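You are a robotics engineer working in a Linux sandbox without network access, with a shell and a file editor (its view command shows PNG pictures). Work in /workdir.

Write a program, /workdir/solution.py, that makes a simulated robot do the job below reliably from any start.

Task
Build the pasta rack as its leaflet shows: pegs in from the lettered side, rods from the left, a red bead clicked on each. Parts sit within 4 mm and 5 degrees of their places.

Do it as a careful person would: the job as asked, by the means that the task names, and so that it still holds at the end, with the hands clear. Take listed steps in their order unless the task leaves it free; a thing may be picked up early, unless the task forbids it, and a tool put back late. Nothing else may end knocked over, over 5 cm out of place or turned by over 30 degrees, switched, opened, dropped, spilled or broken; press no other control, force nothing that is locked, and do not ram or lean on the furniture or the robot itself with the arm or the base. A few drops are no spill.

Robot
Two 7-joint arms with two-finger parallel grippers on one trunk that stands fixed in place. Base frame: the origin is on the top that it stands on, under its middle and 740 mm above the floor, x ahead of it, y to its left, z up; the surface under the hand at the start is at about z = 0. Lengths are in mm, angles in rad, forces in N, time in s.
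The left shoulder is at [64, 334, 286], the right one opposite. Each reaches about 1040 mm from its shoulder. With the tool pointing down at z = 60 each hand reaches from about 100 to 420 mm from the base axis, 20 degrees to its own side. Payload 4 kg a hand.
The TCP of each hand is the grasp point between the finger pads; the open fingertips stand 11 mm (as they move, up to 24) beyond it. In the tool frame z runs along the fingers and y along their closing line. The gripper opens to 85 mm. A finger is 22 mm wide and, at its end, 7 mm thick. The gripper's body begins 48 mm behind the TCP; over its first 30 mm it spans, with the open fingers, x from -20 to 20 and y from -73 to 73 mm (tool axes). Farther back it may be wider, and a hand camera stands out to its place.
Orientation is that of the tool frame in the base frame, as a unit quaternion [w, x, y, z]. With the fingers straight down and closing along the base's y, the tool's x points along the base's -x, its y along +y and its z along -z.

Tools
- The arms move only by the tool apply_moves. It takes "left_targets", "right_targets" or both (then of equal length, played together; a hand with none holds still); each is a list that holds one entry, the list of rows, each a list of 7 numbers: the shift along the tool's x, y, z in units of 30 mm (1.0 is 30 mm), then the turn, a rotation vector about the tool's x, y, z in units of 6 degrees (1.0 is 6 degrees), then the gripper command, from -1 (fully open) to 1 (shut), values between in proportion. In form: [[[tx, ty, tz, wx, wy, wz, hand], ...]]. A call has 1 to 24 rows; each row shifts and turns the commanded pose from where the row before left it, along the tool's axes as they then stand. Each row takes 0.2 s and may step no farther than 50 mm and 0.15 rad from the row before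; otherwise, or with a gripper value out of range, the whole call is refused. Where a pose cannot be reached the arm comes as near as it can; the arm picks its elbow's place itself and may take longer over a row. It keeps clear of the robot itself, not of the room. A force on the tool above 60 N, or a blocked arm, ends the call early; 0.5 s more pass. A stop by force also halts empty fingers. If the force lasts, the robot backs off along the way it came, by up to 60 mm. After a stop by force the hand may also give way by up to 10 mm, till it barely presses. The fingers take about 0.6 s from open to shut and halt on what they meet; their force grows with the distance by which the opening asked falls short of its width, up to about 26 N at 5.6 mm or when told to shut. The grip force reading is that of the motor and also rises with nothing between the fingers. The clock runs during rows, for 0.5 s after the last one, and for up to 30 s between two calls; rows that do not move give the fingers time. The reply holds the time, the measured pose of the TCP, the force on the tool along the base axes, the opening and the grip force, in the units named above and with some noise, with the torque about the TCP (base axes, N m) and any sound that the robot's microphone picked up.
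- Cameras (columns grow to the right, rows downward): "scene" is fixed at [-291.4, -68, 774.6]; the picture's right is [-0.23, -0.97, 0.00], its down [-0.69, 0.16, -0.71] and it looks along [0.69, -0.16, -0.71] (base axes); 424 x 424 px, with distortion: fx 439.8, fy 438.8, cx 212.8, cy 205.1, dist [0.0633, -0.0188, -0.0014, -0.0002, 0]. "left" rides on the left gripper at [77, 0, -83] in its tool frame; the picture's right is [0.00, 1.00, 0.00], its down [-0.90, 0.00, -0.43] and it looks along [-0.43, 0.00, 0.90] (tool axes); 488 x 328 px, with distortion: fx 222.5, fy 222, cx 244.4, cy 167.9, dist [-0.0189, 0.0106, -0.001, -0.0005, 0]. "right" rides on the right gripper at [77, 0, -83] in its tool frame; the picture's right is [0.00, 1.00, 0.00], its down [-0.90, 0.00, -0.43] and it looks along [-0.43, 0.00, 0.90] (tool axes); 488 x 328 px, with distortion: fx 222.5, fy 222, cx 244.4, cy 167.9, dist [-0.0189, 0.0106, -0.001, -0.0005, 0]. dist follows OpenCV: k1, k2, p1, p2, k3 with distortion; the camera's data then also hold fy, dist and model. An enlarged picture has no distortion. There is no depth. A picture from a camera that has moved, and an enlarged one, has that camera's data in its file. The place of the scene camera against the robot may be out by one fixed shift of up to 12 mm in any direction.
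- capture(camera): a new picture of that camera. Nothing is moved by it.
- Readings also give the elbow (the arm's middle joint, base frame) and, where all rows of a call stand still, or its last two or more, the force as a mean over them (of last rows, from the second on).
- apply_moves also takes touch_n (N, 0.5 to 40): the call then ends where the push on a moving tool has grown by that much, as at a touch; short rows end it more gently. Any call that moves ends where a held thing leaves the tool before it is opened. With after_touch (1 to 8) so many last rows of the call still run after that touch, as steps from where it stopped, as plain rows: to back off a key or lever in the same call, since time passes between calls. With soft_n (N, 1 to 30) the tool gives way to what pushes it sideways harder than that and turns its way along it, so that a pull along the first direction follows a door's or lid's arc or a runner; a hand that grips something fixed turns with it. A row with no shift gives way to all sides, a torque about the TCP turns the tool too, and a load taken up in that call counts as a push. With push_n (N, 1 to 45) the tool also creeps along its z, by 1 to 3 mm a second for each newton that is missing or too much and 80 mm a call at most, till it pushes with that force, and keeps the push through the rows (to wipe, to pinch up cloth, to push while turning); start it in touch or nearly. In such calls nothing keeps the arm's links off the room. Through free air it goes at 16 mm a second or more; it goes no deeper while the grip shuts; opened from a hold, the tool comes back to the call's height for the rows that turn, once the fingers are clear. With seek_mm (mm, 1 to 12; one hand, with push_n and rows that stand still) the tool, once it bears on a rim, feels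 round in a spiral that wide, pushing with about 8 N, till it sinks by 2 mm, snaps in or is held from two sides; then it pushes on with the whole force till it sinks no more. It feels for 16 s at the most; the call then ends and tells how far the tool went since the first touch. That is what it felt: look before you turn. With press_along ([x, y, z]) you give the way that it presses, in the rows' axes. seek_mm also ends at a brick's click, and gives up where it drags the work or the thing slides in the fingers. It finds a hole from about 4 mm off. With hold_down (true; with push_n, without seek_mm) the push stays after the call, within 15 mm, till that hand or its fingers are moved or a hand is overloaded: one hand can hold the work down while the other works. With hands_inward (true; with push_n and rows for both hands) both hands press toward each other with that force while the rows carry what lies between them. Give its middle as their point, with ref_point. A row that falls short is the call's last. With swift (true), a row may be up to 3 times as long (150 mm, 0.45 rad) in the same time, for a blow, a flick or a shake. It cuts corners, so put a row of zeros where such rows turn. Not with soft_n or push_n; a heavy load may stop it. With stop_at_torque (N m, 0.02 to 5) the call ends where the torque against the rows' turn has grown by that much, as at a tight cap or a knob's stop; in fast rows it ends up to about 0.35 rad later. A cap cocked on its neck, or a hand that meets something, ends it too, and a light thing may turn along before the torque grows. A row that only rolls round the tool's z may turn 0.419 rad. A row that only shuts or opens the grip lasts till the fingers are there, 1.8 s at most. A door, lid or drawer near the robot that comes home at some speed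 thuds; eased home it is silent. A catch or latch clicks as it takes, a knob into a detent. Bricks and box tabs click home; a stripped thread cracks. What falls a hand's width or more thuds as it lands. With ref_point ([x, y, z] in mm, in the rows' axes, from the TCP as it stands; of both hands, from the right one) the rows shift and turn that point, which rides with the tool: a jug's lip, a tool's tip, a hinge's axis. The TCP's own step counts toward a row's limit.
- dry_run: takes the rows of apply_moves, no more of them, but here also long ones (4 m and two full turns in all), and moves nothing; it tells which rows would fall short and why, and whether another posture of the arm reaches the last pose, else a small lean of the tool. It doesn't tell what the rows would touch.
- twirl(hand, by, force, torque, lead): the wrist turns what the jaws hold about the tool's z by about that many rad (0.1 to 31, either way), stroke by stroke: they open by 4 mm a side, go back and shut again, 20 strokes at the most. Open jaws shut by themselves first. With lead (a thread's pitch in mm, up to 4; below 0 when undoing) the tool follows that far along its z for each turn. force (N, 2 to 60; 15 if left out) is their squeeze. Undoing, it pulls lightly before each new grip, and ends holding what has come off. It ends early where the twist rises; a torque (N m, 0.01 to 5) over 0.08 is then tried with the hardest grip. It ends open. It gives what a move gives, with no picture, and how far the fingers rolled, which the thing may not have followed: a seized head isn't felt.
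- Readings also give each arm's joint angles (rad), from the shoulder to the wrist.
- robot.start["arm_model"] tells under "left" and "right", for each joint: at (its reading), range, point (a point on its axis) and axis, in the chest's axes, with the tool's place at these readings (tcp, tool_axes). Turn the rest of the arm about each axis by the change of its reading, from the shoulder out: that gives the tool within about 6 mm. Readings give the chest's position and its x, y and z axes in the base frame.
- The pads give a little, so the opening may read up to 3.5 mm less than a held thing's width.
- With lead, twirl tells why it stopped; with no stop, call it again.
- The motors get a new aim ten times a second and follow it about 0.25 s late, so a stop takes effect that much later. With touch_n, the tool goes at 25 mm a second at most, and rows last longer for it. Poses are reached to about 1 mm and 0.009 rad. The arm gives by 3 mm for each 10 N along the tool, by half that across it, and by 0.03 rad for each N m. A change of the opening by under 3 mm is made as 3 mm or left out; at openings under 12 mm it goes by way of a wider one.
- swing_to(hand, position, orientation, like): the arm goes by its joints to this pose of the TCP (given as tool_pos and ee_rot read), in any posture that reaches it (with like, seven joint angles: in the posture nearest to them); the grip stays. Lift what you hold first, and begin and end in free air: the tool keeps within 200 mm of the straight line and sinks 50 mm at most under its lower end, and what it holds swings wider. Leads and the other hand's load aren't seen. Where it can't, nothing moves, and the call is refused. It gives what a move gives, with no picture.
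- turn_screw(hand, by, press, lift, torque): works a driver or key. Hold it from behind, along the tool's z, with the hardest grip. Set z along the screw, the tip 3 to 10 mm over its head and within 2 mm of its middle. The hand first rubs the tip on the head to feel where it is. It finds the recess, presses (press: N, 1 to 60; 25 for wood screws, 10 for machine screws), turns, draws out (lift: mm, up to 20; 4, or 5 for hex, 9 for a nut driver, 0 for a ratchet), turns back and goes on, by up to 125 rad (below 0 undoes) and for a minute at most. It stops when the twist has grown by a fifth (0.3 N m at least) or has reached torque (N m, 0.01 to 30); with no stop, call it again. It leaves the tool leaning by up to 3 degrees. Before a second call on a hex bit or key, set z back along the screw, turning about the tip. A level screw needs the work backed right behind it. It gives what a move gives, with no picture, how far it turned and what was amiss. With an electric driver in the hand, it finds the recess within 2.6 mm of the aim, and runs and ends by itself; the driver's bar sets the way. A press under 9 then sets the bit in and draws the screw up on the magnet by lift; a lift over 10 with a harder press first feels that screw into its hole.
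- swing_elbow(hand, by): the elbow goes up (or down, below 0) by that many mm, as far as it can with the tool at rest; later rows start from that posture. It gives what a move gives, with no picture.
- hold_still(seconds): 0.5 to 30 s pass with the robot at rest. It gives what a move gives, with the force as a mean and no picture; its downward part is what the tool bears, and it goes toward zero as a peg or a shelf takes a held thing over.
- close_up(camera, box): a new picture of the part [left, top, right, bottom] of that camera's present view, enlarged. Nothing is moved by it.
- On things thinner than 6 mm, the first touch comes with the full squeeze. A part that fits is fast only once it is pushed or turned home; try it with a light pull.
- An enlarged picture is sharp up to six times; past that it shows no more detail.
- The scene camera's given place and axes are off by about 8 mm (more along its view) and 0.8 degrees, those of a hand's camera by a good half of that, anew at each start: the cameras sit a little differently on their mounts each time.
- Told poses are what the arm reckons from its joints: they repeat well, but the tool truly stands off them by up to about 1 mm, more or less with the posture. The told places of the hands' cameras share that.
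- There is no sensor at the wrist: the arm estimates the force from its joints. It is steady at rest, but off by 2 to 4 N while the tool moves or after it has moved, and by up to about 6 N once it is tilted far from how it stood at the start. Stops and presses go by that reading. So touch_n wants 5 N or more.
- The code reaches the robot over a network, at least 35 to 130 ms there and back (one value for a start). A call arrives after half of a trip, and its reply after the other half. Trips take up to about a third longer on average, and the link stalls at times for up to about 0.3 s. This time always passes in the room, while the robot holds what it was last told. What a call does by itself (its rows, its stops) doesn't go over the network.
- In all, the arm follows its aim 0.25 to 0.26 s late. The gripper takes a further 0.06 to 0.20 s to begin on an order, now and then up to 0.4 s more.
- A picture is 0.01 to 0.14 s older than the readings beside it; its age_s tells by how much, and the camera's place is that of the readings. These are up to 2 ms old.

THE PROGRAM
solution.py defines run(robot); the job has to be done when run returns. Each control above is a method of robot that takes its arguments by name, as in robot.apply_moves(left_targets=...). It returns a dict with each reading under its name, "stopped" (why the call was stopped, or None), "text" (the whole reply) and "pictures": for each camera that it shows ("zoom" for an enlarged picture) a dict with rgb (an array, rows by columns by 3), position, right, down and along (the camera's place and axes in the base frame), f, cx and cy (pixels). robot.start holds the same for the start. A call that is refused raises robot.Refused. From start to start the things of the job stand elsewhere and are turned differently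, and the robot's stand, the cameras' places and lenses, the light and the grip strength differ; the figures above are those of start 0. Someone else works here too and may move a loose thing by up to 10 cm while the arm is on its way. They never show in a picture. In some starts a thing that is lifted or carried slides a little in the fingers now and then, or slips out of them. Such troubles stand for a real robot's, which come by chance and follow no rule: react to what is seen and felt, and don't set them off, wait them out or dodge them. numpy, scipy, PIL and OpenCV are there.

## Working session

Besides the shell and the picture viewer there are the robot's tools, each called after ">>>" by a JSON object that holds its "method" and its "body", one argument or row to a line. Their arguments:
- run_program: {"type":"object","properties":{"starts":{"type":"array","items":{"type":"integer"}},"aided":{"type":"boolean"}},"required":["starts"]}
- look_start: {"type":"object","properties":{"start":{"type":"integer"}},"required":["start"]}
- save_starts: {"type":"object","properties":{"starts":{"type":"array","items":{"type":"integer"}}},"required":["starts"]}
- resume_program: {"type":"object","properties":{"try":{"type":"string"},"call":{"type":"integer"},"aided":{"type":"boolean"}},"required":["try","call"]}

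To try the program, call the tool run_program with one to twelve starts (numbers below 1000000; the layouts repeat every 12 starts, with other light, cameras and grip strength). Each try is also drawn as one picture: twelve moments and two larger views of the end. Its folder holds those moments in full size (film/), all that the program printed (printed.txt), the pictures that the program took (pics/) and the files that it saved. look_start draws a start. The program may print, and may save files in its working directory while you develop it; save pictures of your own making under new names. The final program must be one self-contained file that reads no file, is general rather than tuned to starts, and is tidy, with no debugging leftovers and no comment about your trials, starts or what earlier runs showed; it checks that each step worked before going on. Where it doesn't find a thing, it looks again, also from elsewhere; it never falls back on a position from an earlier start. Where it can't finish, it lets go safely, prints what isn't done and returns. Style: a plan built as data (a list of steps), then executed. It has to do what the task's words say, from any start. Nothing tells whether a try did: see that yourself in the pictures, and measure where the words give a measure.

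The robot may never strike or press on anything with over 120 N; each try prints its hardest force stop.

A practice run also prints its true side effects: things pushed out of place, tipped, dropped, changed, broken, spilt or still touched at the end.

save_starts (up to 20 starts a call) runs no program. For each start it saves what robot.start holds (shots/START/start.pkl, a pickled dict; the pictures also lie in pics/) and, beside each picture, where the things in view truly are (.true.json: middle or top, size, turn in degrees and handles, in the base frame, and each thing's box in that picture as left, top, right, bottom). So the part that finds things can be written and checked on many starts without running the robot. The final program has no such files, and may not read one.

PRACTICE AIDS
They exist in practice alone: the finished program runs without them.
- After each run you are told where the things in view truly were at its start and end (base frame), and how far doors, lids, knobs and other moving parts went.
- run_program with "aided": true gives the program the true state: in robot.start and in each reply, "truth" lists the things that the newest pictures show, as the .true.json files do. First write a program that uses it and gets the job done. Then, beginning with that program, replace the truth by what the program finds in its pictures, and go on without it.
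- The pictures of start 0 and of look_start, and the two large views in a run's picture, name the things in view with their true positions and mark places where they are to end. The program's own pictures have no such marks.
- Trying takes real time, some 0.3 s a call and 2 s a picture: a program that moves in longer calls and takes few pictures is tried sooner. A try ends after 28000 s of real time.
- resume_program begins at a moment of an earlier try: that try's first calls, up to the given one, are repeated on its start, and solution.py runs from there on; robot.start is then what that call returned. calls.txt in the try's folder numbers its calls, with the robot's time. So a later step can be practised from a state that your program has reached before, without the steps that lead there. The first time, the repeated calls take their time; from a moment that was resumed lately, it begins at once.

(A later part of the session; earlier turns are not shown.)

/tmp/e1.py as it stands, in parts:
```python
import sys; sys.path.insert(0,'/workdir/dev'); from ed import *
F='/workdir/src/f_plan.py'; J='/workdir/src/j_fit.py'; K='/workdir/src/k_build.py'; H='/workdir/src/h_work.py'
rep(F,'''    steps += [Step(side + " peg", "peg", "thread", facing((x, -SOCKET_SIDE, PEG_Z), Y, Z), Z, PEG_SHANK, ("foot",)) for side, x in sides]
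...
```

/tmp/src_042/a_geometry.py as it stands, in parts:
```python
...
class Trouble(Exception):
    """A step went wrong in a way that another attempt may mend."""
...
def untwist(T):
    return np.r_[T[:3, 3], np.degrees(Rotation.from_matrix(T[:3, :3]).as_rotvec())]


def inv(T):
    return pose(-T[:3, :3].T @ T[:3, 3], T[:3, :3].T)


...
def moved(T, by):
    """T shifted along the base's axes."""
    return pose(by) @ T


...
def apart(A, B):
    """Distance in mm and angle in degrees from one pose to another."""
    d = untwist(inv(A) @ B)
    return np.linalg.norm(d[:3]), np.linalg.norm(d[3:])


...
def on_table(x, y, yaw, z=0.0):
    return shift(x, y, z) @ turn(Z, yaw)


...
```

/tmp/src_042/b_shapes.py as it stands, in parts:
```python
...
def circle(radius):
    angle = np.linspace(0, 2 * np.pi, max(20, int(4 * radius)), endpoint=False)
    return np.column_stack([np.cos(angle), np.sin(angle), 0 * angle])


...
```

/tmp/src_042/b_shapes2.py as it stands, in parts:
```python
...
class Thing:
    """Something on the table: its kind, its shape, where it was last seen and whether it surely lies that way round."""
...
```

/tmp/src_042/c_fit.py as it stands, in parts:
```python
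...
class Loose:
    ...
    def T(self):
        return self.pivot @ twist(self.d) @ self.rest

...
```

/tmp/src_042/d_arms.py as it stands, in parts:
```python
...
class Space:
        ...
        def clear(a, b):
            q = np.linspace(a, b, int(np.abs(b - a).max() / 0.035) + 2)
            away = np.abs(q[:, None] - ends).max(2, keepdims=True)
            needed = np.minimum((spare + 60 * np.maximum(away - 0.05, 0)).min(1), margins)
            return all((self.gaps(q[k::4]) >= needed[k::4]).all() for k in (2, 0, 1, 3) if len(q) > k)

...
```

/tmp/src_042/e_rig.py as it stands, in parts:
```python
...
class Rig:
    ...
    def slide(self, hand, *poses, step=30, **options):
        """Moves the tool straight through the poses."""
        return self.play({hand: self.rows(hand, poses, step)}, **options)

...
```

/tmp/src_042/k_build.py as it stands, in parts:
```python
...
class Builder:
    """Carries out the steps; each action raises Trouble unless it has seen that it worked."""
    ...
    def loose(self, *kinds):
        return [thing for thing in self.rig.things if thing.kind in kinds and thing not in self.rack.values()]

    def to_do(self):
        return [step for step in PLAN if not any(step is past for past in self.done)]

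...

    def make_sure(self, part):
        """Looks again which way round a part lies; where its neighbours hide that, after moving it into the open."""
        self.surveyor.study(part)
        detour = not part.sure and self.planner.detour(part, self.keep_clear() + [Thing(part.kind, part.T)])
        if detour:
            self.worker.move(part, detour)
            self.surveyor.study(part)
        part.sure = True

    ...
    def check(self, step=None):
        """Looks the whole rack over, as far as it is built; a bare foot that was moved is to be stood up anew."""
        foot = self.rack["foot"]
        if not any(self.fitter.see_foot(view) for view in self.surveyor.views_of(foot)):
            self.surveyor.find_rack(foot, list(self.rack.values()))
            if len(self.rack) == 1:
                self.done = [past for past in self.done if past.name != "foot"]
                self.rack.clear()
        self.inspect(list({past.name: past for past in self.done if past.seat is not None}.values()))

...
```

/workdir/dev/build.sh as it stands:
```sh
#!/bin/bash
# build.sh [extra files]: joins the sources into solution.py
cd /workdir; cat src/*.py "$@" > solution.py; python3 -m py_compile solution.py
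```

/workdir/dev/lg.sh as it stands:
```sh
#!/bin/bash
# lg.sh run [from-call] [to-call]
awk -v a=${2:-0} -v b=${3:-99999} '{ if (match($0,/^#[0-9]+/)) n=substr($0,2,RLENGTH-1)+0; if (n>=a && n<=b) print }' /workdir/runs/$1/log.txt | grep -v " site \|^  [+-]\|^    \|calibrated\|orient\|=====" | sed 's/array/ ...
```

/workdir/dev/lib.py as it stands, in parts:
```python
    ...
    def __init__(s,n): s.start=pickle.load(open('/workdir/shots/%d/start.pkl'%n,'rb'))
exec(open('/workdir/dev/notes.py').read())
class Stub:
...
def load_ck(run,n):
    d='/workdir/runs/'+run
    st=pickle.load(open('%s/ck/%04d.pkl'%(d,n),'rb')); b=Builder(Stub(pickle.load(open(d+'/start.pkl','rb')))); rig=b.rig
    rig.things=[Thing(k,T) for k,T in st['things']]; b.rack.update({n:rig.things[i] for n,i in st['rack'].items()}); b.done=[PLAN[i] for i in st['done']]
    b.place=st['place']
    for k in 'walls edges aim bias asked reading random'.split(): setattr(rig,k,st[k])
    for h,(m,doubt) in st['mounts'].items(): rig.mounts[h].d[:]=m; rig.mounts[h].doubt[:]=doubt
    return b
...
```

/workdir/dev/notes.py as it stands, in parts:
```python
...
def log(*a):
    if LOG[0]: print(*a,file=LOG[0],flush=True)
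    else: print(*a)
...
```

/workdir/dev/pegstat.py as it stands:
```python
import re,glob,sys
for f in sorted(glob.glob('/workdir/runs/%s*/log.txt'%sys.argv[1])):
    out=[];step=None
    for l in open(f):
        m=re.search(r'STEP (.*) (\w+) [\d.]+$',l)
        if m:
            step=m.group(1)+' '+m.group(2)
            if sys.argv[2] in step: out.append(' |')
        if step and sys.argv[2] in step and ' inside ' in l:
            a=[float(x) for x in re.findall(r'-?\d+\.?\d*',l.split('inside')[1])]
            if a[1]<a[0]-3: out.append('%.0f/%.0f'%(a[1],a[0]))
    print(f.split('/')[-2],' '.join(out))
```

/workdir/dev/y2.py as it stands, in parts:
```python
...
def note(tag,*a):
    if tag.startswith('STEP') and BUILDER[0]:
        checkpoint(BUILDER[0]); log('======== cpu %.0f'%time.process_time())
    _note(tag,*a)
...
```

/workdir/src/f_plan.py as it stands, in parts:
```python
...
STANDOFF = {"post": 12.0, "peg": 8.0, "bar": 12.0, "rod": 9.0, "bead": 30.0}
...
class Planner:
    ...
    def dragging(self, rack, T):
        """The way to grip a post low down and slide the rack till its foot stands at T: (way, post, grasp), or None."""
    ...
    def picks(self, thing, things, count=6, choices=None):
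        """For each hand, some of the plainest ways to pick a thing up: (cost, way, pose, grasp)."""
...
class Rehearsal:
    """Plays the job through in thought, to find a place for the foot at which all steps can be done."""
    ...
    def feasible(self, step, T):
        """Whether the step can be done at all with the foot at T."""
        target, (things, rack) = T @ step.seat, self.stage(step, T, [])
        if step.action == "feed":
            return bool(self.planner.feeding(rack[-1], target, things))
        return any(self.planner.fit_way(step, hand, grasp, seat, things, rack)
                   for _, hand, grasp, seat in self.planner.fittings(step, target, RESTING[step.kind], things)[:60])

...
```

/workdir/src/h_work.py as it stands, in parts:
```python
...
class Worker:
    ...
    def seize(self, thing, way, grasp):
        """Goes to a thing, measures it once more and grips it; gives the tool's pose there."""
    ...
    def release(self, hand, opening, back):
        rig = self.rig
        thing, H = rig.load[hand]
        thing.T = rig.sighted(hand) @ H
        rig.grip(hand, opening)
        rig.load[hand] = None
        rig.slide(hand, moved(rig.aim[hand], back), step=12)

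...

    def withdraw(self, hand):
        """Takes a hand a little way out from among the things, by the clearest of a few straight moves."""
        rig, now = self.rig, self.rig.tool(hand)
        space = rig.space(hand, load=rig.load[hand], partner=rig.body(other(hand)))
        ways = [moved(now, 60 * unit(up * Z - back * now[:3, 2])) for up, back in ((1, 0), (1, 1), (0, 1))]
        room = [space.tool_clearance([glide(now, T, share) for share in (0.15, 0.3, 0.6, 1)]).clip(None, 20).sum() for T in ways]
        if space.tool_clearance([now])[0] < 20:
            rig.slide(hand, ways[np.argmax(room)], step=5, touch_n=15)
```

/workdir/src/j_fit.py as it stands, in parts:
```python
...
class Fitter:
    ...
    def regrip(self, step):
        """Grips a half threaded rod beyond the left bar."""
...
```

```bash
cd /workdir; cat dev/ed.py; sed -i "s#/workdir/src/##g" /tmp/e1.py; python /tmp/e1.py && (OMP_NUM_THREADS=1 python /tmp/t1.py 48 49 50 51 52 53 > /tmp/a.txt 2>&1 & OMP_NUM_THREADS=1 python /tmp/t1.py 54 55 56 57 58 59 >/tmp/b.txt 2>&1; wait; cat /tmp/a.txt /tmp/b.txt)
```

```text
def rep(f,old,new,count=1):
    p='/workdir/src/'+f; s=open(p).read()
    assert s.count(old)>=1,('missing',f,old[:80]); assert count!=1 or s.count(old)==1,('ambiguous',f,old[:80])
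    open(p,'w').write(s.replace(old,new))
def between(f,a,b,new):
    """replaces from the start of a up to the start of b (or the end)"""
    p='/workdir/src/'+f; s=open(p).read(); assert s.count(a)==1,('start',f,a,s.count(a)); i=s.index(a); j=s.index(b,i+len(a)) if b else len(s)
    open(p,'w').write(s[:i]+new+s[j:])
042_start48 left peg right tilt 27 post [ 302. -399.] way [-0.9  0.5] helper (array([-0.41, -0.71, -0.57]), np.float64(4.6)) 0s
042_start48 right peg right tilt 27 post [ 413. -198.] way [-0.9  0.5] helper (array([ 0.07, -0.42, -0.91]), np.float64(3.2)) 0s
042_start49 left peg left tilt 27 post [340. 235.] way [1.  0.2] helper (array([-0.07,  0.42, -0.91]), np.float64(3.1)) 0s
042_start49 right peg left tilt 0 post [382.   4.] way [1.  0.1] helper (array([ 0.,  0., -1.]), np.float64(2.1)) 0s
042_start50 left peg right tilt 27 post [391. 144.] way [ 1. -0.] helper (array([ 0.,  0., -1.]), np.float64(1.9)) 0s
042_start50 right peg left tilt 27 post [387. -85.] way [ 1. -0.] helper (array([ 0.,  0., -1.]), np.float64(2.1)) 0s
042_start51 left peg left tilt 15 post [390. 265.] way [1. 0.] helper (array([-0.11,  0.63, -0.77]), np.float64(3.8)) 1s
042_start51 right peg left tilt 0 post [388.  33.] way [ 1. -0.] helper (array([-0.49,  0.41, -0.77]), np.float64(3.9)) 1s
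042_start52 left peg right tilt 27 post [329. 294.] way [1. 0.] helper (array([ 0.,  0., -1.]), np.float64(1.6)) 0s
042_start52 right peg left tilt 0 post [328.  63.] way [ 1. -0.] helper (array([-0.21,  0.37, -0.91]), np.float64(2.8)) 0s
042_start53 left peg left tilt 15 post [331. 415.] way [1. 0.] helper (array([ 0.32,  0.56, -0.77]), np.float64(4.3)) 1s
042_start53 right peg right tilt 27 post [332. 185.] way [1. 0.] helper (array([ 0.,  0., -1.]), np.float64(2.0)) 0s
042_start54 left peg left tilt 27 post [360. 118.] way [1. 0.] helper (array([-0.21,  0.37, -0.91]), np.float64(2.9)) 1s
042_start54 right peg left tilt 15 post [ 361. -116.] way [ 1.  -0.1] helper (array([ 0.,  0., -1.]), np.float64(1.8)) 0s
042_start55 left peg left tilt 15 post [328. 446.] way [1. 0.] helper (array([ 0.41,  0.71, -0.57]), np.float64(4.3)) 1s
042_start55 right peg left tilt 15 post [330. 216.] way [1. 0.] helper (array([-0.32,  0.56, -0.77]), np.float64(3.7)) 0s
042_start56 left peg left tilt 38 post [271. 388.] way [ 1. -0.] helper (array([ 0.32,  0.56, -0.77]), np.float64(3.7)) 1s
042_start56 right peg left tilt 15 post [268. 156.] way [ 1. -0.] helper (array([ 0.,  0., -1.]), np.float64(2.9)) 0s
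042_start57 left peg left tilt 15 post [308. 293.] way [1.  0.2] helper (array([-0.11,  0.63, -0.77]), np.float64(3.4)) 0s
042_start57 right peg right tilt 27 post [347.  64.] way [1.  0.2] helper (array([ 0.,  0., -1.]), np.float64(1.8)) 0s
042_start58 left peg right tilt 27 post [291. 172.] way [ 1.  -0.1] helper (array([ 0.,  0., -1.]), np.float64(2.3)) 0s
042_start58 right peg left tilt 27 post [277. -58.] way [ 1.  -0.1] helper (array([ 0.,  0., -1.]), np.float64(2.4)) 0s
042_start59 left peg right tilt 27 post [308. 324.] way [1.  0.2] helper (array([ 0.,  0., -1.]), np.float64(1.8)) 0s
042_start59 right peg right tilt 27 post [354. 100.] way [ 1.  -0.1] helper (array([ 0.,  0., -1.]), np.float64(2.0)) 0s
```

```bash
cd /workdir; cat > /tmp/e2.py <<'E'
import sys; sys.path.insert(0,'/workdir/dev'); from ed import *
K='k_build.py'; H='h_work.py'
rep(H,'''    def withdraw(self, hand):
''','''    def drag(self, rack, T, way, post, grasp):
        """Slides the rack by one of its posts till its foot stands at T."""
        rig, hand, change = self.rig, way.hand, T @ inv(rack[0].T)
        at = self.seize(post, way, grasp)
        rig.slide(hand, change @ at, step=5, touch_n=25)
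        note("dragged", rig, hand)
        for part in rack:
            part.T = rig.aim[hand] @ inv(at) @ part.T
        self.release(hand, grasp.opening, -55 * rig.aim[hand][:3, 2])

    def withdraw(self, hand):
''')
rep(K,'''    def make_sure(self, part):
''','''    def stand_anew(self):
        self.done = [past for past in self.done if past.name != "foot"]
        self.rack.clear()
        raise Trouble("the foot has left its place")

    def workable(self, T):
        """Whether, with the foot at T, all steps that are left have a way and the rack shuts no loose part in."""
        rehearsal, change = Rehearsal(self.planner, self.rack["foot"]), T @ inv(self.rack["foot"].T)
        things = rehearsal.fixed + [Thing(part.kind, change @ part.T) for part in self.rack.values()]
        return (all(self.planner.picks(part, things, 1) or not self.planner.picks(part, rehearsal.fixed, 1) for part in self.loose(*STANDOFF))
                and all(rehearsal.feasible(step, T) for step in self.to_do()[::-1] if step.seat is not None))

    def keep_workable(self, step):
        """Where the rack has been pushed so that the rest of the job can't be done, brings it back to where it can."""
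        foot, rack = self.rack["foot"], list(self.rack.values())
        if np.less(apart(foot.T, self.place), (10, 2)).all() and Rehearsal(self.planner, foot).feasible(step, foot.T):
            return
        for _ in range(3):
            note("off place", np.round(apart(foot.T, self.place), 1))
            if self.workable(foot.T):
                self.place = foot.T
                return
            if len(rack) == 1:
                self.stand_anew()
            places = (moved(self.place, far * way) for far in (0, 30, 60) for way in (circle(1)[::3] if far else [X]))
            found = next(((T, *way) for T in places for way in [self.planner.dragging(rack, T)] if way and self.workable(T)), None)
            note("drag to", found and untwist(found[0]))
            if not found:
                return
            self.worker.drag(rack, *found)
            self.check()

    def make_sure(self, part):
''')
rep(K,'''        rig = self.rig
        if step.action == "feed":
            way, grasp = self.fitter.regrip(step)
''','''        rig = self.rig
        self.keep_workable(step)
        if step.action == "feed":
            way, grasp = self.fitter.regrip(step)
''')
rep(K,'''            if len(self.rack) == 1:
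                self.done = [past for past in self.done if past.name != "foot"]
                self.rack.clear()
''','''            if len(self.rack) == 1:
                self.stand_anew()
''')
E
python /tmp/e2.py; cat > /tmp/t2.py <<'E'
exec(open('/workdir/dev/lib.py').read())
for run,n in (('042_start48',916),('042_start59',609),('042_start57',967),('042_start49',592),('042_start50',524)):
    b=load_ck(run,n); step=b.to_do()[0]; t0=time.time()
    def drag(rack,T,way,post,grasp):
        print('  DRAG',way.hand,grasp.tilt,grasp.G[:3,3]); ch=T@inv(rack[0].T)
        for p in rack: p.T=ch@p.T
    b.worker.drag=drag; b.check=lambda:None
    print(run,step.name,step.action); b.keep_workable(step); print('  %.0fs'%(time.time()-t0),flush=True)
E
OMP_NUM_THREADS=1 timeout 550 python /tmp/t2.py
```

```text
042_start48 rod 5 thread
#0 off place [5.6 3.6]
  2s
042_start59 right cross bar sink
#0 off place [32.1 13.8]
  13s
042_start57 bead 5 click
#0 off place [48.2  5.1]
#0 drag to [330. 180.   0.   0.   0. -80.]
  DRAG right 38 [ 8.61 -0.   88.06]
#0 off place [0. 0.]
  3s
042_start49 rod 1 thread
#0 off place [172.   27.2]
#0 drag to [360. 120.   0.   0.   0. -80.]
  DRAG right 38 [ 8.61  0.   88.06]
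#0 off place [0. 0.]
  16s
042_start50 rod 2 thread
#0 off place [19.6  6.2]
  4s
```

```bash
cd /workdir; cat > dev/y4.py <<'E'


_keep=Builder.keep_workable; TESTED=set()
def keep_test(self,step):
    if step.name in ('right cross bar','bead 3') and step.name not in TESTED:
        TESTED.add(step.name); foot=self.rack['foot']; rack=list(self.rack.values()); home=foot.T
        for d in ((25,25,8),(-25,25,-8),(25,-25,-8),(-25,-25,8),(0,20,5),(0,-20,5)):
            T=home@on_table(*d); way=self.planner.dragging(rack,T)
            if way:
                for T in (T,home):
                    way=self.planner.dragging(rack,T)
                    if not way: log('DRAGTEST no way back'); break
                    self.worker.drag(rack,T,*way); self.check()
                    log('#%d DRAGTEST'%self.rig.robot.n,d,way[0].hand,way[2].tilt,way[2].width,'error',untwist(inv(T)@foot.T))
                break
    _keep(self,step)
Builder.keep_workable=keep_test
E
dev/build.sh dev/proto.py dev/notes.py dev/y2.py dev/y4.py
```

```text
(no output)
```

>>> {"method": "run_program", "body": {
  "starts": [48,49,51,57,59,50]
}}

```text
start 48: the program ran to its end; ended at 2285 s after 1467 calls; force stops 0; side effects: none; picture: runs/043_start48/film.png
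truly, at the start (base frame, mm): rack foot middle [344.0, -319.0, 27.0], turned -145.0 degrees; rack post middle [796.0, -339.0, 9.0], turned 130.0 degrees; cross bar middle [607.0, -434.0, 22.0], turned 23.0 degrees; locking peg middle [681.0, -564.0, 8.0], turned -40.0 degrees; rack post middle [765.0, -438.0, 9.0], turned 148.0 degrees; cross bar middle [889.0, -306.0, 22.0], turned -126.0 degrees; locking peg middle [767.0, -606.0, 8.0], turned -24.0 degrees; drying rod middle [123.0, -183.0, 19.0], turned 53.0 degrees; drying rod middle [151.0, -146.0, 19.0], turned 53.0 degrees; drying rod middle [179.0, -110.0, 19.0], turned 53.0 degrees; drying rod middle [207.0, -73.0, 19.0], turned 53.0 degrees; drying rod middle [234.0, -37.0, 19.0], turned 53.0 degrees; end bead middle [445.0, -444.0, 11.0], turned 88.0 degrees; end bead middle [500.0, -481.0, 11.0], turned -86.0 degrees; end bead middle [540.0, -509.0, 11.0], turned -122.0 degrees; end bead middle [390.0, -616.0, 11.0], turned 0.0 degrees
truly, at the end (base frame, mm): rack foot middle [354.0, -287.0, 27.0], turned 57.0 degrees; rack post middle [291.0, -381.0, 135.0], turned -124.0 degrees; rack post middle [417.0, -191.0, 135.0], turned -124.0 degrees; cross bar middle [417.0, -191.0, 254.0], turned -124.0 degrees; locking peg middle [302.0, -389.0, 39.0], turned 58.0 degrees; drying rod middle [390.0, -311.0, 262.0], turned 147.0 degrees; drying rod middle [354.0, -287.0, 262.0], turned 146.0 degrees; drying rod middle [317.0, -261.0, 262.0], turned 147.0 degrees; drying rod middle [282.0, -236.0, 262.0], turned 146.0 degrees; end bead middle [506.0, -217.0, 262.0], turned -34.0 degrees; end bead middle [433.0, -168.0, 262.0], turned -34.0 degrees; end bead middle [396.0, -142.0, 262.0], turned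 -33.0 degrees; end bead middle [361.0, -117.0, 262.0], turned 146.0 degrees; end bead middle [469.0, -192.0, 262.0], turned -34.0 degrees; leaflet middle [597.0, -37.0, 133.0], turned -47.0 degrees
left peg: something unknown lies in the hand's way
left peg: something unknown lies in the hand's way
right peg: the peg is not where it was
The rack is built.
t=2285 calls 1465 cpu 363

start 49: the program ran to its end; ended at 1556 s after 1096 calls; force stops 0; side effects: none; picture: runs/043_start49/film.png
truly, at the start (base frame, mm): rack foot middle [321.0, 212.0, 27.0], turned 2.0 degrees; rack post middle [595.0, -193.0, 9.0], turned 117.0 degrees; cross bar middle [394.0, -129.0, 22.0], turned -3.0 degrees; locking peg middle [237.0, -266.0, 8.0], turned -107.0 degrees; rack post middle [465.0, -157.0, 9.0], turned 84.0 degrees; cross bar middle [191.0, -44.0, 22.0], turned 96.0 degrees; locking peg middle [380.0, -276.0, 8.0], turned -114.0 degrees; drying rod middle [199.0, 485.0, 19.0], turned -9.0 degrees; drying rod middle [245.0, 478.0, 19.0], turned -9.0 degrees; drying rod middle [290.0, 471.0, 19.0], turned -9.0 degrees; drying rod middle [335.0, 463.0, 19.0], turned -9.0 degrees; drying rod middle [381.0, 456.0, 19.0], turned -9.0 degrees; end bead middle [154.0, 76.0, 11.0], turned -164.0 degrees; end bead middle [134.0, -102.0, 11.0], turned 157.0 degrees; end bead middle [267.0, -115.0, 11.0], turned -62.0 degrees; end bead middle [141.0, -166.0, 11.0], turned -160.0 degrees
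truly, at the end (base frame, mm): rack foot middle [405.0, 156.0, 27.0], turned -85.0 degrees; cross bar middle [415.0, 42.0, 254.0], turned -85.0 degrees; locking peg middle [402.0, 41.0, 39.0], turned -86.0 degrees; rack post middle [395.0, 270.0, 135.0], turned 95.0 degrees; cross bar middle [395.0, 270.0, 254.0], turned 95.0 degrees; locking peg middle [382.0, 269.0, 39.0], turned -84.0 degrees; drying rod middle [448.0, 161.0, 262.0], turned 5.0 degrees; drying rod middle [405.0, 158.0, 262.0], turned 5.0 degrees; drying rod middle [493.0, 165.0, 262.0], turned 5.0 degrees; drying rod middle [361.0, 156.0, 262.0], turned -175.0 degrees; drying rod middle [317.0, 152.0, 262.0], turned -175.0 degrees; end bead middle [374.0, 14.0, 262.0], turned 5.0 degrees; end bead middle [418.0, 16.0, 262.0], turned -175.0 degrees; end bead middle [329.0, 9.0, 262.0], turned 5.0 degrees; end bead middle [461.0, 19.0, 262.0], turned -175.0 degrees; end bead middle [505.0, 23.0, 262.0], turned 5.0 degrees
right post: the fingers did not get hold of the post
The rack is built.
t=1556 calls 1096 cpu 290

start 51: the program ran to its end; ended at 1442 s after 1016 calls; force stops 0; side effects: none; picture: runs/043_start51/film.png
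truly, at the start (base frame, mm): rack foot middle [286.0, 206.0, 27.0], turned 19.0 degrees; rack post middle [543.0, -147.0, 9.0], turned 108.0 degrees; cross bar middle [385.0, -182.0, 22.0], turned 4.0 degrees; locking peg middle [308.0, -264.0, 8.0], turned -77.0 degrees; rack post middle [450.0, -240.0, 9.0], turned 88.0 degrees; cross bar middle [323.0, -126.0, 22.0], turned 0.0 degrees; locking peg middle [270.0, -336.0, 8.0], turned -123.0 degrees; drying rod middle [229.0, 479.0, 19.0], turned 2.0 degrees; drying rod middle [275.0, 481.0, 19.0], turned 2.0 degrees; drying rod middle [321.0, 483.0, 19.0], turned 2.0 degrees; drying rod middle [367.0, 485.0, 19.0], turned 2.0 degrees; drying rod middle [413.0, 487.0, 19.0], turned 2.0 degrees; end bead middle [222.0, -37.0, 11.0], turned -134.0 degrees; end bead middle [197.0, -118.0, 11.0], turned -104.0 degrees; end bead middle [276.0, -104.0, 11.0], turned -155.0 degrees; end bead middle [107.0, -162.0, 11.0], turned 143.0 degrees
truly, at the end (base frame, mm): rack foot middle [399.0, 140.0, 27.0], turned -87.0 degrees; rack post middle [394.0, 253.0, 135.0], turned 93.0 degrees; cross bar middle [404.0, 25.0, 254.0], turned 92.0 degrees; locking peg middle [381.0, 254.0, 39.0], turned -87.0 degrees; rack post middle [404.0, 25.0, 135.0], turned 93.0 degrees; cross bar middle [394.0, 252.0, 254.0], turned -88.0 degrees; locking peg middle [392.0, 25.0, 39.0], turned -88.0 degrees; drying rod middle [443.0, 142.0, 262.0], turned 3.0 degrees; drying rod middle [399.0, 140.0, 262.0], turned 3.0 degrees; drying rod middle [487.0, 142.0, 262.0], turned 3.0 degrees; drying rod middle [311.0, 138.0, 262.0], turned 3.0 degrees; drying rod middle [355.0, 139.0, 262.0], turned 3.0 degrees; end bead middle [361.0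, -4.0, 262.0], turned -177.0 degrees; end bead middle [317.0, -5.0, 262.0], turned -177.0 degrees; end bead middle [406.0, -2.0, 262.0], turned -177.0 degrees; end bead middle [494.0, 0.0, 262.0], turned -177.0 degrees
The rack is built.
t=1442 calls 1013 cpu 243

start 57: the program ran to its end; ended at 1591 s after 1102 calls; force stops 0; side effects: none; picture: runs/043_start57/film.png
truly, at the start (base frame, mm): rack foot middle [265.0, 173.0, 27.0], turned 14.0 degrees; rack post middle [574.0, -193.0, 9.0], turned 117.0 degrees; cross bar middle [334.0, -158.0, 22.0], turned -8.0 degrees; locking peg middle [314.0, -295.0, 8.0], turned -98.0 degrees; rack post middle [428.0, -71.0, 9.0], turned 79.0 degrees; cross bar middle [111.0, -106.0, 22.0], turned -5.0 degrees; locking peg middle [314.0, -367.0, 8.0], turned -60.0 degrees; drying rod middle [165.0, 546.0, 19.0], turned -18.0 degrees; drying rod middle [209.0, 532.0, 19.0], turned -18.0 degrees; drying rod middle [253.0, 518.0, 19.0], turned -18.0 degrees; drying rod middle [297.0, 504.0, 19.0], turned -18.0 degrees; drying rod middle [341.0, 490.0, 19.0], turned -18.0 degrees; end bead middle [218.0, 16.0, 11.0], turned 28.0 degrees; end bead middle [165.0, -100.0, 11.0], turned -64.0 degrees; end bead middle [301.0, -5.0, 11.0], turned 62.0 degrees; end bead middle [257.0, -152.0, 11.0], turned 57.0 degrees
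truly, at the end (base frame, mm): rack foot middle [363.0, 155.0, 27.0], turned -79.0 degrees; rack post middle [342.0, 267.0, 135.0], turned 101.0 degrees; cross bar middle [342.0, 266.0, 254.0], turned -80.0 degrees; locking peg middle [329.0, 266.0, 39.0], turned -79.0 degrees; rack post middle [384.0, 42.0, 135.0], turned 101.0 degrees; cross bar middle [385.0, 42.0, 254.0], turned -79.0 degrees; locking peg middle [372.0, 40.0, 39.0], turned -80.0 degrees; drying rod middle [407.0, 164.0, 262.0], turned -169.0 degrees; drying rod middle [276.0, 142.0, 262.0], turned -169.0 degrees; drying rod middle [363.0, 156.0, 262.0], turned -169.0 degrees; drying rod middle [450.0, 172.0, 262.0], turned 11.0 degrees; drying rod middle [319.0, 151.0, 262.0], turned -169.0 degrees; end bead middle [303.0, 2.0, 262.0], turned -169.0 degrees; end bead middle [390.0, 15.0, 262.0], turned 11.0 degrees; end bead middle [434.0, 23.0, 262.0], turned 11.0 degrees; end bead middle [345.0, 10.0, 262.0], turned 11.0 degrees
bead 3: bead 3 has shifted in the fingers
The rack is built.
t=1591 calls 1102 cpu 255

start 59: the program ran to its end; ended at 2126 s after 1376 calls; force stops 0; side effects: none; picture: runs/043_start59/film.png
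truly, at the start (base frame, mm): rack foot middle [299.0, 212.0, 27.0], turned -29.0 degrees; rack post middle [291.0, -256.0, 9.0], turned 29.0 degrees; cross bar middle [184.0, -64.0, 22.0], turned -47.0 degrees; locking peg middle [35.0, -154.0, 8.0], turned -135.0 degrees; rack post middle [168.0, -165.0, 9.0], turned 48.0 degrees; cross bar middle [98.0, -20.0, 22.0], turned -39.0 degrees; locking peg middle [18.0, -205.0, 8.0], turned -156.0 degrees; drying rod middle [477.0, 547.0, 19.0], turned -60.0 degrees; drying rod middle [500.0, 507.0, 19.0], turned -60.0 degrees; drying rod middle [523.0, 467.0, 19.0], turned -60.0 degrees; drying rod middle [546.0, 427.0, 19.0], turned -60.0 degrees; drying rod middle [568.0, 387.0, 19.0], turned -60.0 degrees; end bead middle [133.0, 135.0, 11.0], turned -154.0 degrees; end bead middle [43.0, 118.0, 11.0], turned 158.0 degrees; end bead middle [30.0, 173.0, 11.0], turned -134.0 degrees; end bead middle [96.0, 72.0, 11.0], turned 175.0 degrees
truly, at the end (base frame, mm): rack foot middle [334.0, 208.0, 27.0], turned -85.0 degrees; rack post middle [343.0, 94.0, 135.0], turned 95.0 degrees; cross bar middle [324.0, 321.0, 254.0], turned 94.0 degrees; locking peg middle [310.0, 321.0, 39.0], turned -84.0 degrees; rack post middle [324.0, 322.0, 135.0], turned -85.0 degrees; cross bar middle [343.0, 95.0, 254.0], turned -85.0 degrees; locking peg middle [331.0, 93.0, 39.0], turned -85.0 degrees; drying rod middle [421.0, 220.0, 262.0], turned 5.0 degrees; drying rod middle [377.0, 212.0, 262.0], turned 5.0 degrees; drying rod middle [334.0, 209.0, 262.0], turned 5.0 degrees; drying rod middle [290.0, 209.0, 262.0], turned 5.0 degrees; drying rod middle [245.0, 205.0, 262.0], turned 5.0 degrees; end bead middle [301.0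, 66.0, 262.0], turned -175.0 degrees; end bead middle [390.0, 70.0, 262.0], turned 5.0 degrees; end bead middle [345.0, 66.0, 262.0], turned -175.0 degrees; end bead middle [-106.0, 53.0, 11.0], turned 89.0 degrees
bead 5: no bead can be brought to its seat
bead 5: no bead can be brought to its seat
bead 5: no bead can be brought to its seat
bead 5: no bead can be brought to its seat
bead 5: no bead can be brought to its seat
bead 5: no bead can be brought to its seat
bead 5: no bead can be brought to its seat
bead 5: no bead can be brought to its seat
Not done: bead 5, last look
t=2126 calls 1375 cpu 538

start 50: the program ran to its end; ended at 1575 s after 1053 calls; force stops 0; side effects: none; picture: runs/043_start50/film.png
truly, at the start (base frame, mm): rack foot middle [175.0, 62.0, 27.0], turned 102.0 degrees; rack post middle [523.0, -203.0, 9.0], turned 106.0 degrees; cross bar middle [388.0, -260.0, 22.0], turned -3.0 degrees; locking peg middle [186.0, -421.0, 8.0], turned -123.0 degrees; rack post middle [445.0, -300.0, 9.0], turned 90.0 degrees; cross bar middle [310.0, -248.0, 22.0], turned -170.0 degrees; locking peg middle [284.0, -442.0, 8.0], turned -89.0 degrees; drying rod middle [186.0, 454.0, 19.0], turned -21.0 degrees; drying rod middle [229.0, 437.0, 19.0], turned -21.0 degrees; drying rod middle [272.0, 420.0, 19.0], turned -21.0 degrees; drying rod middle [315.0, 404.0, 19.0], turned -21.0 degrees; drying rod middle [358.0, 387.0, 19.0], turned -21.0 degrees; end bead middle [228.0, -138.0, 11.0], turned -109.0 degrees; end bead middle [132.0, -155.0, 11.0], turned -39.0 degrees; end bead middle [212.0, -266.0, 11.0], turned 127.0 degrees; end bead middle [30.0, -232.0, 11.0], turned -62.0 degrees
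truly, at the end (base frame, mm): rack foot middle [391.0, 25.0, 27.0], turned -98.0 degrees; rack post middle [407.0, 138.0, 135.0], turned 82.0 degrees; cross bar middle [375.0, -89.0, 254.0], turned 82.0 degrees; locking peg middle [363.0, -88.0, 39.0], turned -98.0 degrees; rack post middle [375.0, -89.0, 135.0], turned 82.0 degrees; cross bar middle [407.0, 137.0, 254.0], turned -98.0 degrees; locking peg middle [395.0, 140.0, 39.0], turned -97.0 degrees; drying rod middle [305.0, 41.0, 262.0], turned 172.0 degrees; drying rod middle [435.0, 20.0, 262.0], turned -8.0 degrees; drying rod middle [478.0, 14.0, 262.0], turned -8.0 degrees; drying rod middle [391.0, 26.0, 262.0], turned -8.0 degrees; drying rod middle [348.0, 35.0, 262.0], turned 172.0 degrees; end bead middle [458.0, -127.0, 262.0], turned -8.0 degrees; end bead middle [415.0, -122.0, 262.0], turned 172.0 degrees
The rack is built.
t=1575 calls 1050 cpu 269
```

```bash
cd /workdir; for s in 48 49 50 51 57 59; do echo == $s; grep -h "DRAGTEST\|off place\|drag to\|dragged\|creep (.*True" runs/043_start$s/log.txt | sed 's/array//g; s/np.float64//g' | cut -c1-150; done; echo; W=150 dev/lg.sh 043_start49 | awk '/STEP left peg/,/STEP left cross/' | grep -v "measure\|held\|ground"
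```

```text
== 48
#527 dragged t=920.1 pos [ 394.7 -203.7  107.2] F [ 6.5  3.2 -2.4] open 30.5 23.3 | None | []
#543 DRAGTEST (-25, 25, -8) right 38 30 error [ 2.11 -3.19 -0.01  0.   -0.01  4.63]
#553 dragged t=958.2 pos [ 417.7 -192.1  107.4] F [-4.5 -3.1 -1.7] open 30.0 23.0 | None | []
#568 DRAGTEST (-25, 25, -8) right 38 30 error [-3.08 10.51  0.02 -0.    0.01 -4.39]
#568 off place [18.   5.8]
#843 off place [6.5 3. ]
#1204 dragged t=1922.9 pos [ 396.1 -150.8  107.9] F [ 0.5 -5.4 -0.8] open 30.0 22.8 | None | []
#1223 DRAGTEST (25, 25, 8) left 38 30 error [-5.05 -2.05 -0.   -0.   -0.    0.1 ]
#1232 dragged t=1957.1 pos [ 421.5 -185.4  108.8] F [-0.2  8.9  3.1] open 30.0 22.7 | None | []
#1256 DRAGTEST (25, 25, 8) left 38 30 error [ 7.19  0.49 -0.   -0.    0.   -0.05]
== 49
#405 off place [19.2  8.2]
#444 dragged t=736.0 pos [376.2 257.4 107.3] F [-2.7 -6.3  0.5] open 29.9 22.9 | None | []
#456 DRAGTEST (-25, 25, -8) left 38 30 error [ 5.24 -1.62 -0.    0.    0.    0.05]
DRAGTEST no way back
#456 off place [30.2  7.9]
#877 dragged t=1291.0 pos [418.6  55.  106.8] F [-2.  -4.5  0.6] open 30.4 23.1 | None | []
#897 DRAGTEST (-25, 25, -8) right 47 30 error [ 2.77 -8.41  0.    0.    0.    3.96]
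#907 dragged t=1330.0 pos [414.8  32.1 108.5] F [ 1.2  4.  -0.8] open 29.9 22.5 | None | []
#929 DRAGTEST (-25, 25, -8) right 38 30 error [-4.27  8.53 -0.   -0.   -0.   -3.73]
#929 off place [13.1  5.3]
== 50
#342 off place [9.6 3.3]
#385 dragged t=703.3 pos [368.  157.8 108.8] F [ 8.5 -2.8 -0.1] open 30.0 25.4 | None | []
#397 DRAGTEST (-25, -25, 8) right 38 30 error [ 4.28 -0.06  0.    0.   -0.   -0.2 ]
#410 dragged t=746.9 pos [406.5 137.3 108.3] F [ 1.9  3.5 -2.6] open 30.0 25.8 | None | []
#426 DRAGTEST (-25, -25, 8) right 38 30 error [-2.84  1.18 -0.   -0.    0.    0.61]
#850 dragged t=1331.1 pos [405.7 132.8 108. ] F [4.  4.9 0.9] open 30.4 25.5 | None | []
#866 DRAGTEST (25, -25, -8) left 47 30 error [-3.99 12.22 -0.01 -0.    0.    3.49]
#876 dragged t=1363.9 pos [407.3 147.4 109.5] F [-1.2 -7.5  0.5] open 30.0 25.7 | None | []
#893 DRAGTEST (25, -25, -8) left 38 30 error [ 6.55 -9.73  0.01  0.   -0.   -3.79]
#893 off place [9.2 4.6]
== 51
#367 dragged t=644.4 pos [399.6 230.7 107.5] F [-2.4  4.8  0.8] open 30.1 29.9 | None | []
#378 DRAGTEST (25, 25, 8) left 38 30 error [-1.71 -6.51  0.01 -0.   -0.   -2.49]
#388 dragged t=672.7 pos [392.8 253.3 107.6] F [ 2.  -5.1 -0.6] open 30.1 29.4 | None | []
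#400 DRAGTEST (25, 25, 8) left 38 30 error [ 2.09  7.73 -0.01  0.    0.    2.94]
#400 off place [9.  2.6]
#824 dragged t=1213.5 pos [440.8   2.8 107.8] F [-7.   4.6 -1.3] open 30.1 30.0 | None | []
#839 DRAGTEST (25, 25, 8) right 38 30 error [-6.28 -3.6   0.   -0.   -0.   -0.31]
#849 dragged t=1241.5 pos [404.3  17.2 108.4] F [  2.6 -10.5   0.1] open 30.1 29.8 | None | []
#873 DRAGTEST (25, 25, 8) right 38 30 error [ 4.44  3.05 -0.   -0.   -0.   -0.02]
== 57
#355 dragged t=622.4 pos [323.8 260.7 108.5] F [-2.7 -0.5  1.4] open 30.0 43.6 | None | []
#366 DRAGTEST (25, 25, 8) left 38 30 error [-1.45 -7.32 -0.02  0.    0.01 -2.18]
DRAGTEST no way back
#366 off place [31.5  5.7]
#745 off place [4.6 2.1]
#799 dragged t=1203.6 pos [386.5  57.6 107.6] F [-2.2 -7.2  1.5] open 30.0 42.9 | None | []
#817 DRAGTEST (-25, 25, -8) right 38 30 error [ 1.37 -4.66 -0.01 -0.   -0.    2.01]
#827 dragged t=1242.8 pos [386.5  32.7 107.7] F [ 0.6  2.4 -1.7] open 30.0 42.7 | None | []
#848 DRAGTEST (-25, 25, -8) right 38 30 error [-2.    7.23  0.02  0.    0.01 -2.74]
#848 off place [6.7 2.6]
== 59
#460 dragged t=784.5 pos [304.5 288.6 108.7] F [ 3.9  5.  -1. ] open 30.1 28.7 | None | []
#470 DRAGTEST (25, -25, -8) right 38 30 error [-1.9   5.08 -0.01 -0.    0.    2.69]
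#481 dragged t=818.7 pos [309.1 313.1 109.1] F [ 0.6 -4.6  0.9] open 30.1 29.1 | None | []
#497 DRAGTEST (25, -25, -8) right 38 30 error [ 2.16 -4.23  0.01  0.   -0.   -1.17]
#1152 dragged t=1809.6 pos [347.5 104.6 108.2] F [-3.9 -7.5  3.9] open 30.4 28.6 | None | []
#1169 DRAGTEST (-25, 25, -8) left 38 30 error [ 4.69 -5.77  0.01 -0.    0.    2.69]
#1178 dragged t=1841.0 pos [344.3  84.8 107.8] F [1.6 4.6 2. ] open 30.1 28.5 | None | []
#1196 DRAGTEST (-25, 25, -8) left 38 30 error [-2.15  9.38 -0.02  0.   -0.01 -3.67]
#1196 off place [4.5 5.1]

#265 STEP left peg pin 518.2
#265 fetch left peg ('left', 27, ([ 10., 18., -21.]), ([ 380., -275., 8.]))
#275 grip t=534.0 pos [ 348.4 -262.4 28.3] F [-2. -0.7 1.2] open 15.6 23.0 
#277 lifted t=536.6 pos [ 348.6 -262.3 97.9] F [-0.5 -0.9 1.6] open 15.6 23.1 
#299 touched t=564.4 pos [338.3 229.8 276.7] F [-0.6 -1.3 0.3] open 0.0 17.2 | TOUCH10 | []
#300 steadied t=565.7 pos [337.9 230.4 276.6] F [-1.6 -0.9 5. ] open 0.0 13.2 
#305 pushed t=570.1 pos [255.1 202.7 49.4] F [ 1.7 -1.6 -2.6] open 15.6 23.0 
#306 inside [12. 13.49 40.51]
#307 pushed t=572.0 pos [267.4 204.6 49.4] F [ 0.5 -1.1 -3.2] open 15.6 22.7 
#308 inside [26.49 26.22 27.78]
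#309 pushed t=574.5 pos [294.7 209.2 49.1] F [ 0. -2.4 -0.8] open 15.6 22.7 
#310 inside [54. 53.23 0.77]
#311 home t=576.5 pos [295.1 209.1 49.1] F [-0.5 -2.5 -1.9] open 15.6 22.6 | TOUCH4 | []
#311 other t=576.5 pos [337.9 230.4 276.7] F [-2. -0.8 0. ] open 0.0 13.0 | TOUCH4 | []
#315 seated left peg (True, ([-3.25, -5.88, -0.44, 0.03, 0.16, -0. ]), ([-3.25, -5.88, -0.44, 0.03, 0.16, -0. ]))
#315 STEP right peg pin 580.7
#315 fetch right peg ('left', 0, ([ 14., 12., -14.]), ([ 237., -266., 8.]))
#329 grip t=598.0 pos [ 209.9 -259.2 26. ] F [-2.2 -0.2 1.4] open 15.6 23.0 
#331 lifted t=600.5 pos [ 210.4 -259.4 96. ] F [-1.5 0.3 0.7] open 15.6 22.6 
#342 touched t=614.0 pos [381.4 3.1 276.4] F [-0.8 -1.2 1.3] open 0.0 14.0 | TOUCH9 | []
#343 steadied t=615.4 pos [381.4 2.9 276.3] F [-0.5 -1.1 9.4] open 0.0 13.0 
#351 pushed t=621.9 pos [289. -24.1 53.6] F [-0.7 0.6 0. ] open 15.6 23.6 | TOUCH4 | []
#352 inside [12. -0.91 54.91]
#362 pushed t=630.2 pos [301.3 -22.8 52.8] F [-2.4 -2. 0.1] open 15.6 22.8 
#363 inside [12. -0.22 54.22]
#371 pushed t=638.1 pos [314.1 -21.7 51.5] F [-1.9 0.8 0.7] open 15.6 22.3 
#372 inside [12. 3.69 50.31]
#383 pushed t=648.0 pos [322. -21.4 54.6] F [-1.1 -1.8 0.9] open 15.6 22.5 
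#384 inside [12. -0.22 54.22]
#395 pushed t=658.1 pos [335.4 -21.9 51. ] F [-1.9 -0.4 -1.1] open 15.6 22.5 
#396 inside [12. 7.19 46.81]
#397 pushed t=660.9 pos [347.2 -18.3 51. ] F [-1.7 -1.5 0.4] open 15.6 23.0 
#398 inside [20.19 19.61 34.39]
#399 pushed t=663.9 pos [380.1 -8.4 51.8] F [-2.6 -0.2 -1.4] open 15.6 22.7 
#400 inside [54. 53.47 0.53]
#401 home t=665.9 pos [382.5 -8.2 52.1] F [-5.9 -0.8 -0.7] open 15.6 22.8 
#401 other t=665.9 pos [381.4 2.8 276.3] F [-0.4 0.6 -0.8] open 0.0 17.3 
#405 seated right peg (True, ([-2.49, -0.1 , 1.71, -0.02, -0. , 0. ]), ([-2.49, -0.1 , 1.71, -0.02, -0. , 0. ]))
#405 STEP left cross bar sink 669.8
```

```bash
cd /workdir; grep -n "bead\|TROUBLE" runs/043_start59/log.txt | grep -v "measure\|held\|seated\|orient\|site" | sed 's/array//g; s/np.float64//g; s/  */ /g' | cut -c1-150 | head -50; for s in 48 49 50 51 57 59; do echo $s $(grep -c "inside" runs/043_start$s/log.txt) ; done; python dev/pegstat.py 043 peg; python dev/pegstat.py 043 rod
```

```text
27: + bead mid [ 42.8 117.5 10.5] yaw 0.0 mark 1.88 score 0.94 sup 0.93 0.93
28: + bead mid [ 29.6 173. 10.5] yaw 0.0 mark 1.84 score 0.92 sup 0.92 0.91
29: + bead mid [97. 71.8 10.5] yaw 0.0 mark 1.82 score 0.95 sup 0.89 0.85
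30: + bead mid [133.1 135.7 10.5] yaw 0.0 mark 1.79 score 0.93 sup 0.88 0.83
31: + bead mid [-105.3 54.5 10.5] yaw 0.0 mark 1.74 score 0.95 sup 0.82 0.77
529:#1025 STEP bead 1 click 1615.5
534:#1026 fetch bead 1 ('right', 38, ([ 8., -3., 28.]), ([133., 136., 10.]))
555:#1076 STEP bead 2 click 1689.2
560:#1081 fetch bead 2 ('right', 27, ([ 8., -0., 29.]), ([ 43., 118., 10.]))
587:#1134 STEP bead 3 click 1772.7
645:#1196 fetch bead 3 ('right', 27, ([ 7., 3., 29.]), ([97., 72., 10.]))
671:#1257 STEP bead 4 click 1953.5
676:#1258 fetch bead 4 ('right', 27, ([ 7., 3., 29.]), ([ 30., 173., 10.]))
703:#1305 STEP bead 5 click 2020.7
708:#1306 TROUBLE no bead can be brought to its seat
727:#1317 STEP bead 5 click 2038.8
732:#1318 TROUBLE no bead can be brought to its seat
751:#1326 STEP bead 5 click 2038.8
756:#1327 TROUBLE no bead can be brought to its seat
775:#1335 STEP bead 5 click 2038.8
780:#1336 TROUBLE no bead can be brought to its seat
799:#1344 STEP bead 5 click 2038.8
804:#1345 TROUBLE no bead can be brought to its seat
823:#1353 STEP bead 5 click 2038.8
828:#1354 TROUBLE no bead can be brought to its seat
847:#1362 STEP bead 5 click 2038.8
852:#1363 TROUBLE no bead can be brought to its seat
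871:#1371 STEP bead 5 click 2038.8
876:#1372 TROUBLE no bead can be brought to its seat
48 48
49 50
50 47
51 46
57 46
59 46
043_start48  |  |  |  |  | 20/25
043_start49  |  | -1/12 -0/12 4/12 -0/12 7/12
043_start50  |  |
043_start51  |  |
043_start57  |  |
043_start59  |  |
043_start48  |  |  |  | 8/12  |  | 37/41  |  |  |  |
043_start49  |  |  |  |  |  |  |  |  |  |
043_start50  |  |  |  |  |  |  |  |  |  |
043_start51  |  | 9/12  |  | 9/12  |  |  |  |  |  |
043_start57  |  |  |  |  |  |  |  |  |  |
043_start59  |  |  |  |  |  |  |  |  |  |
```

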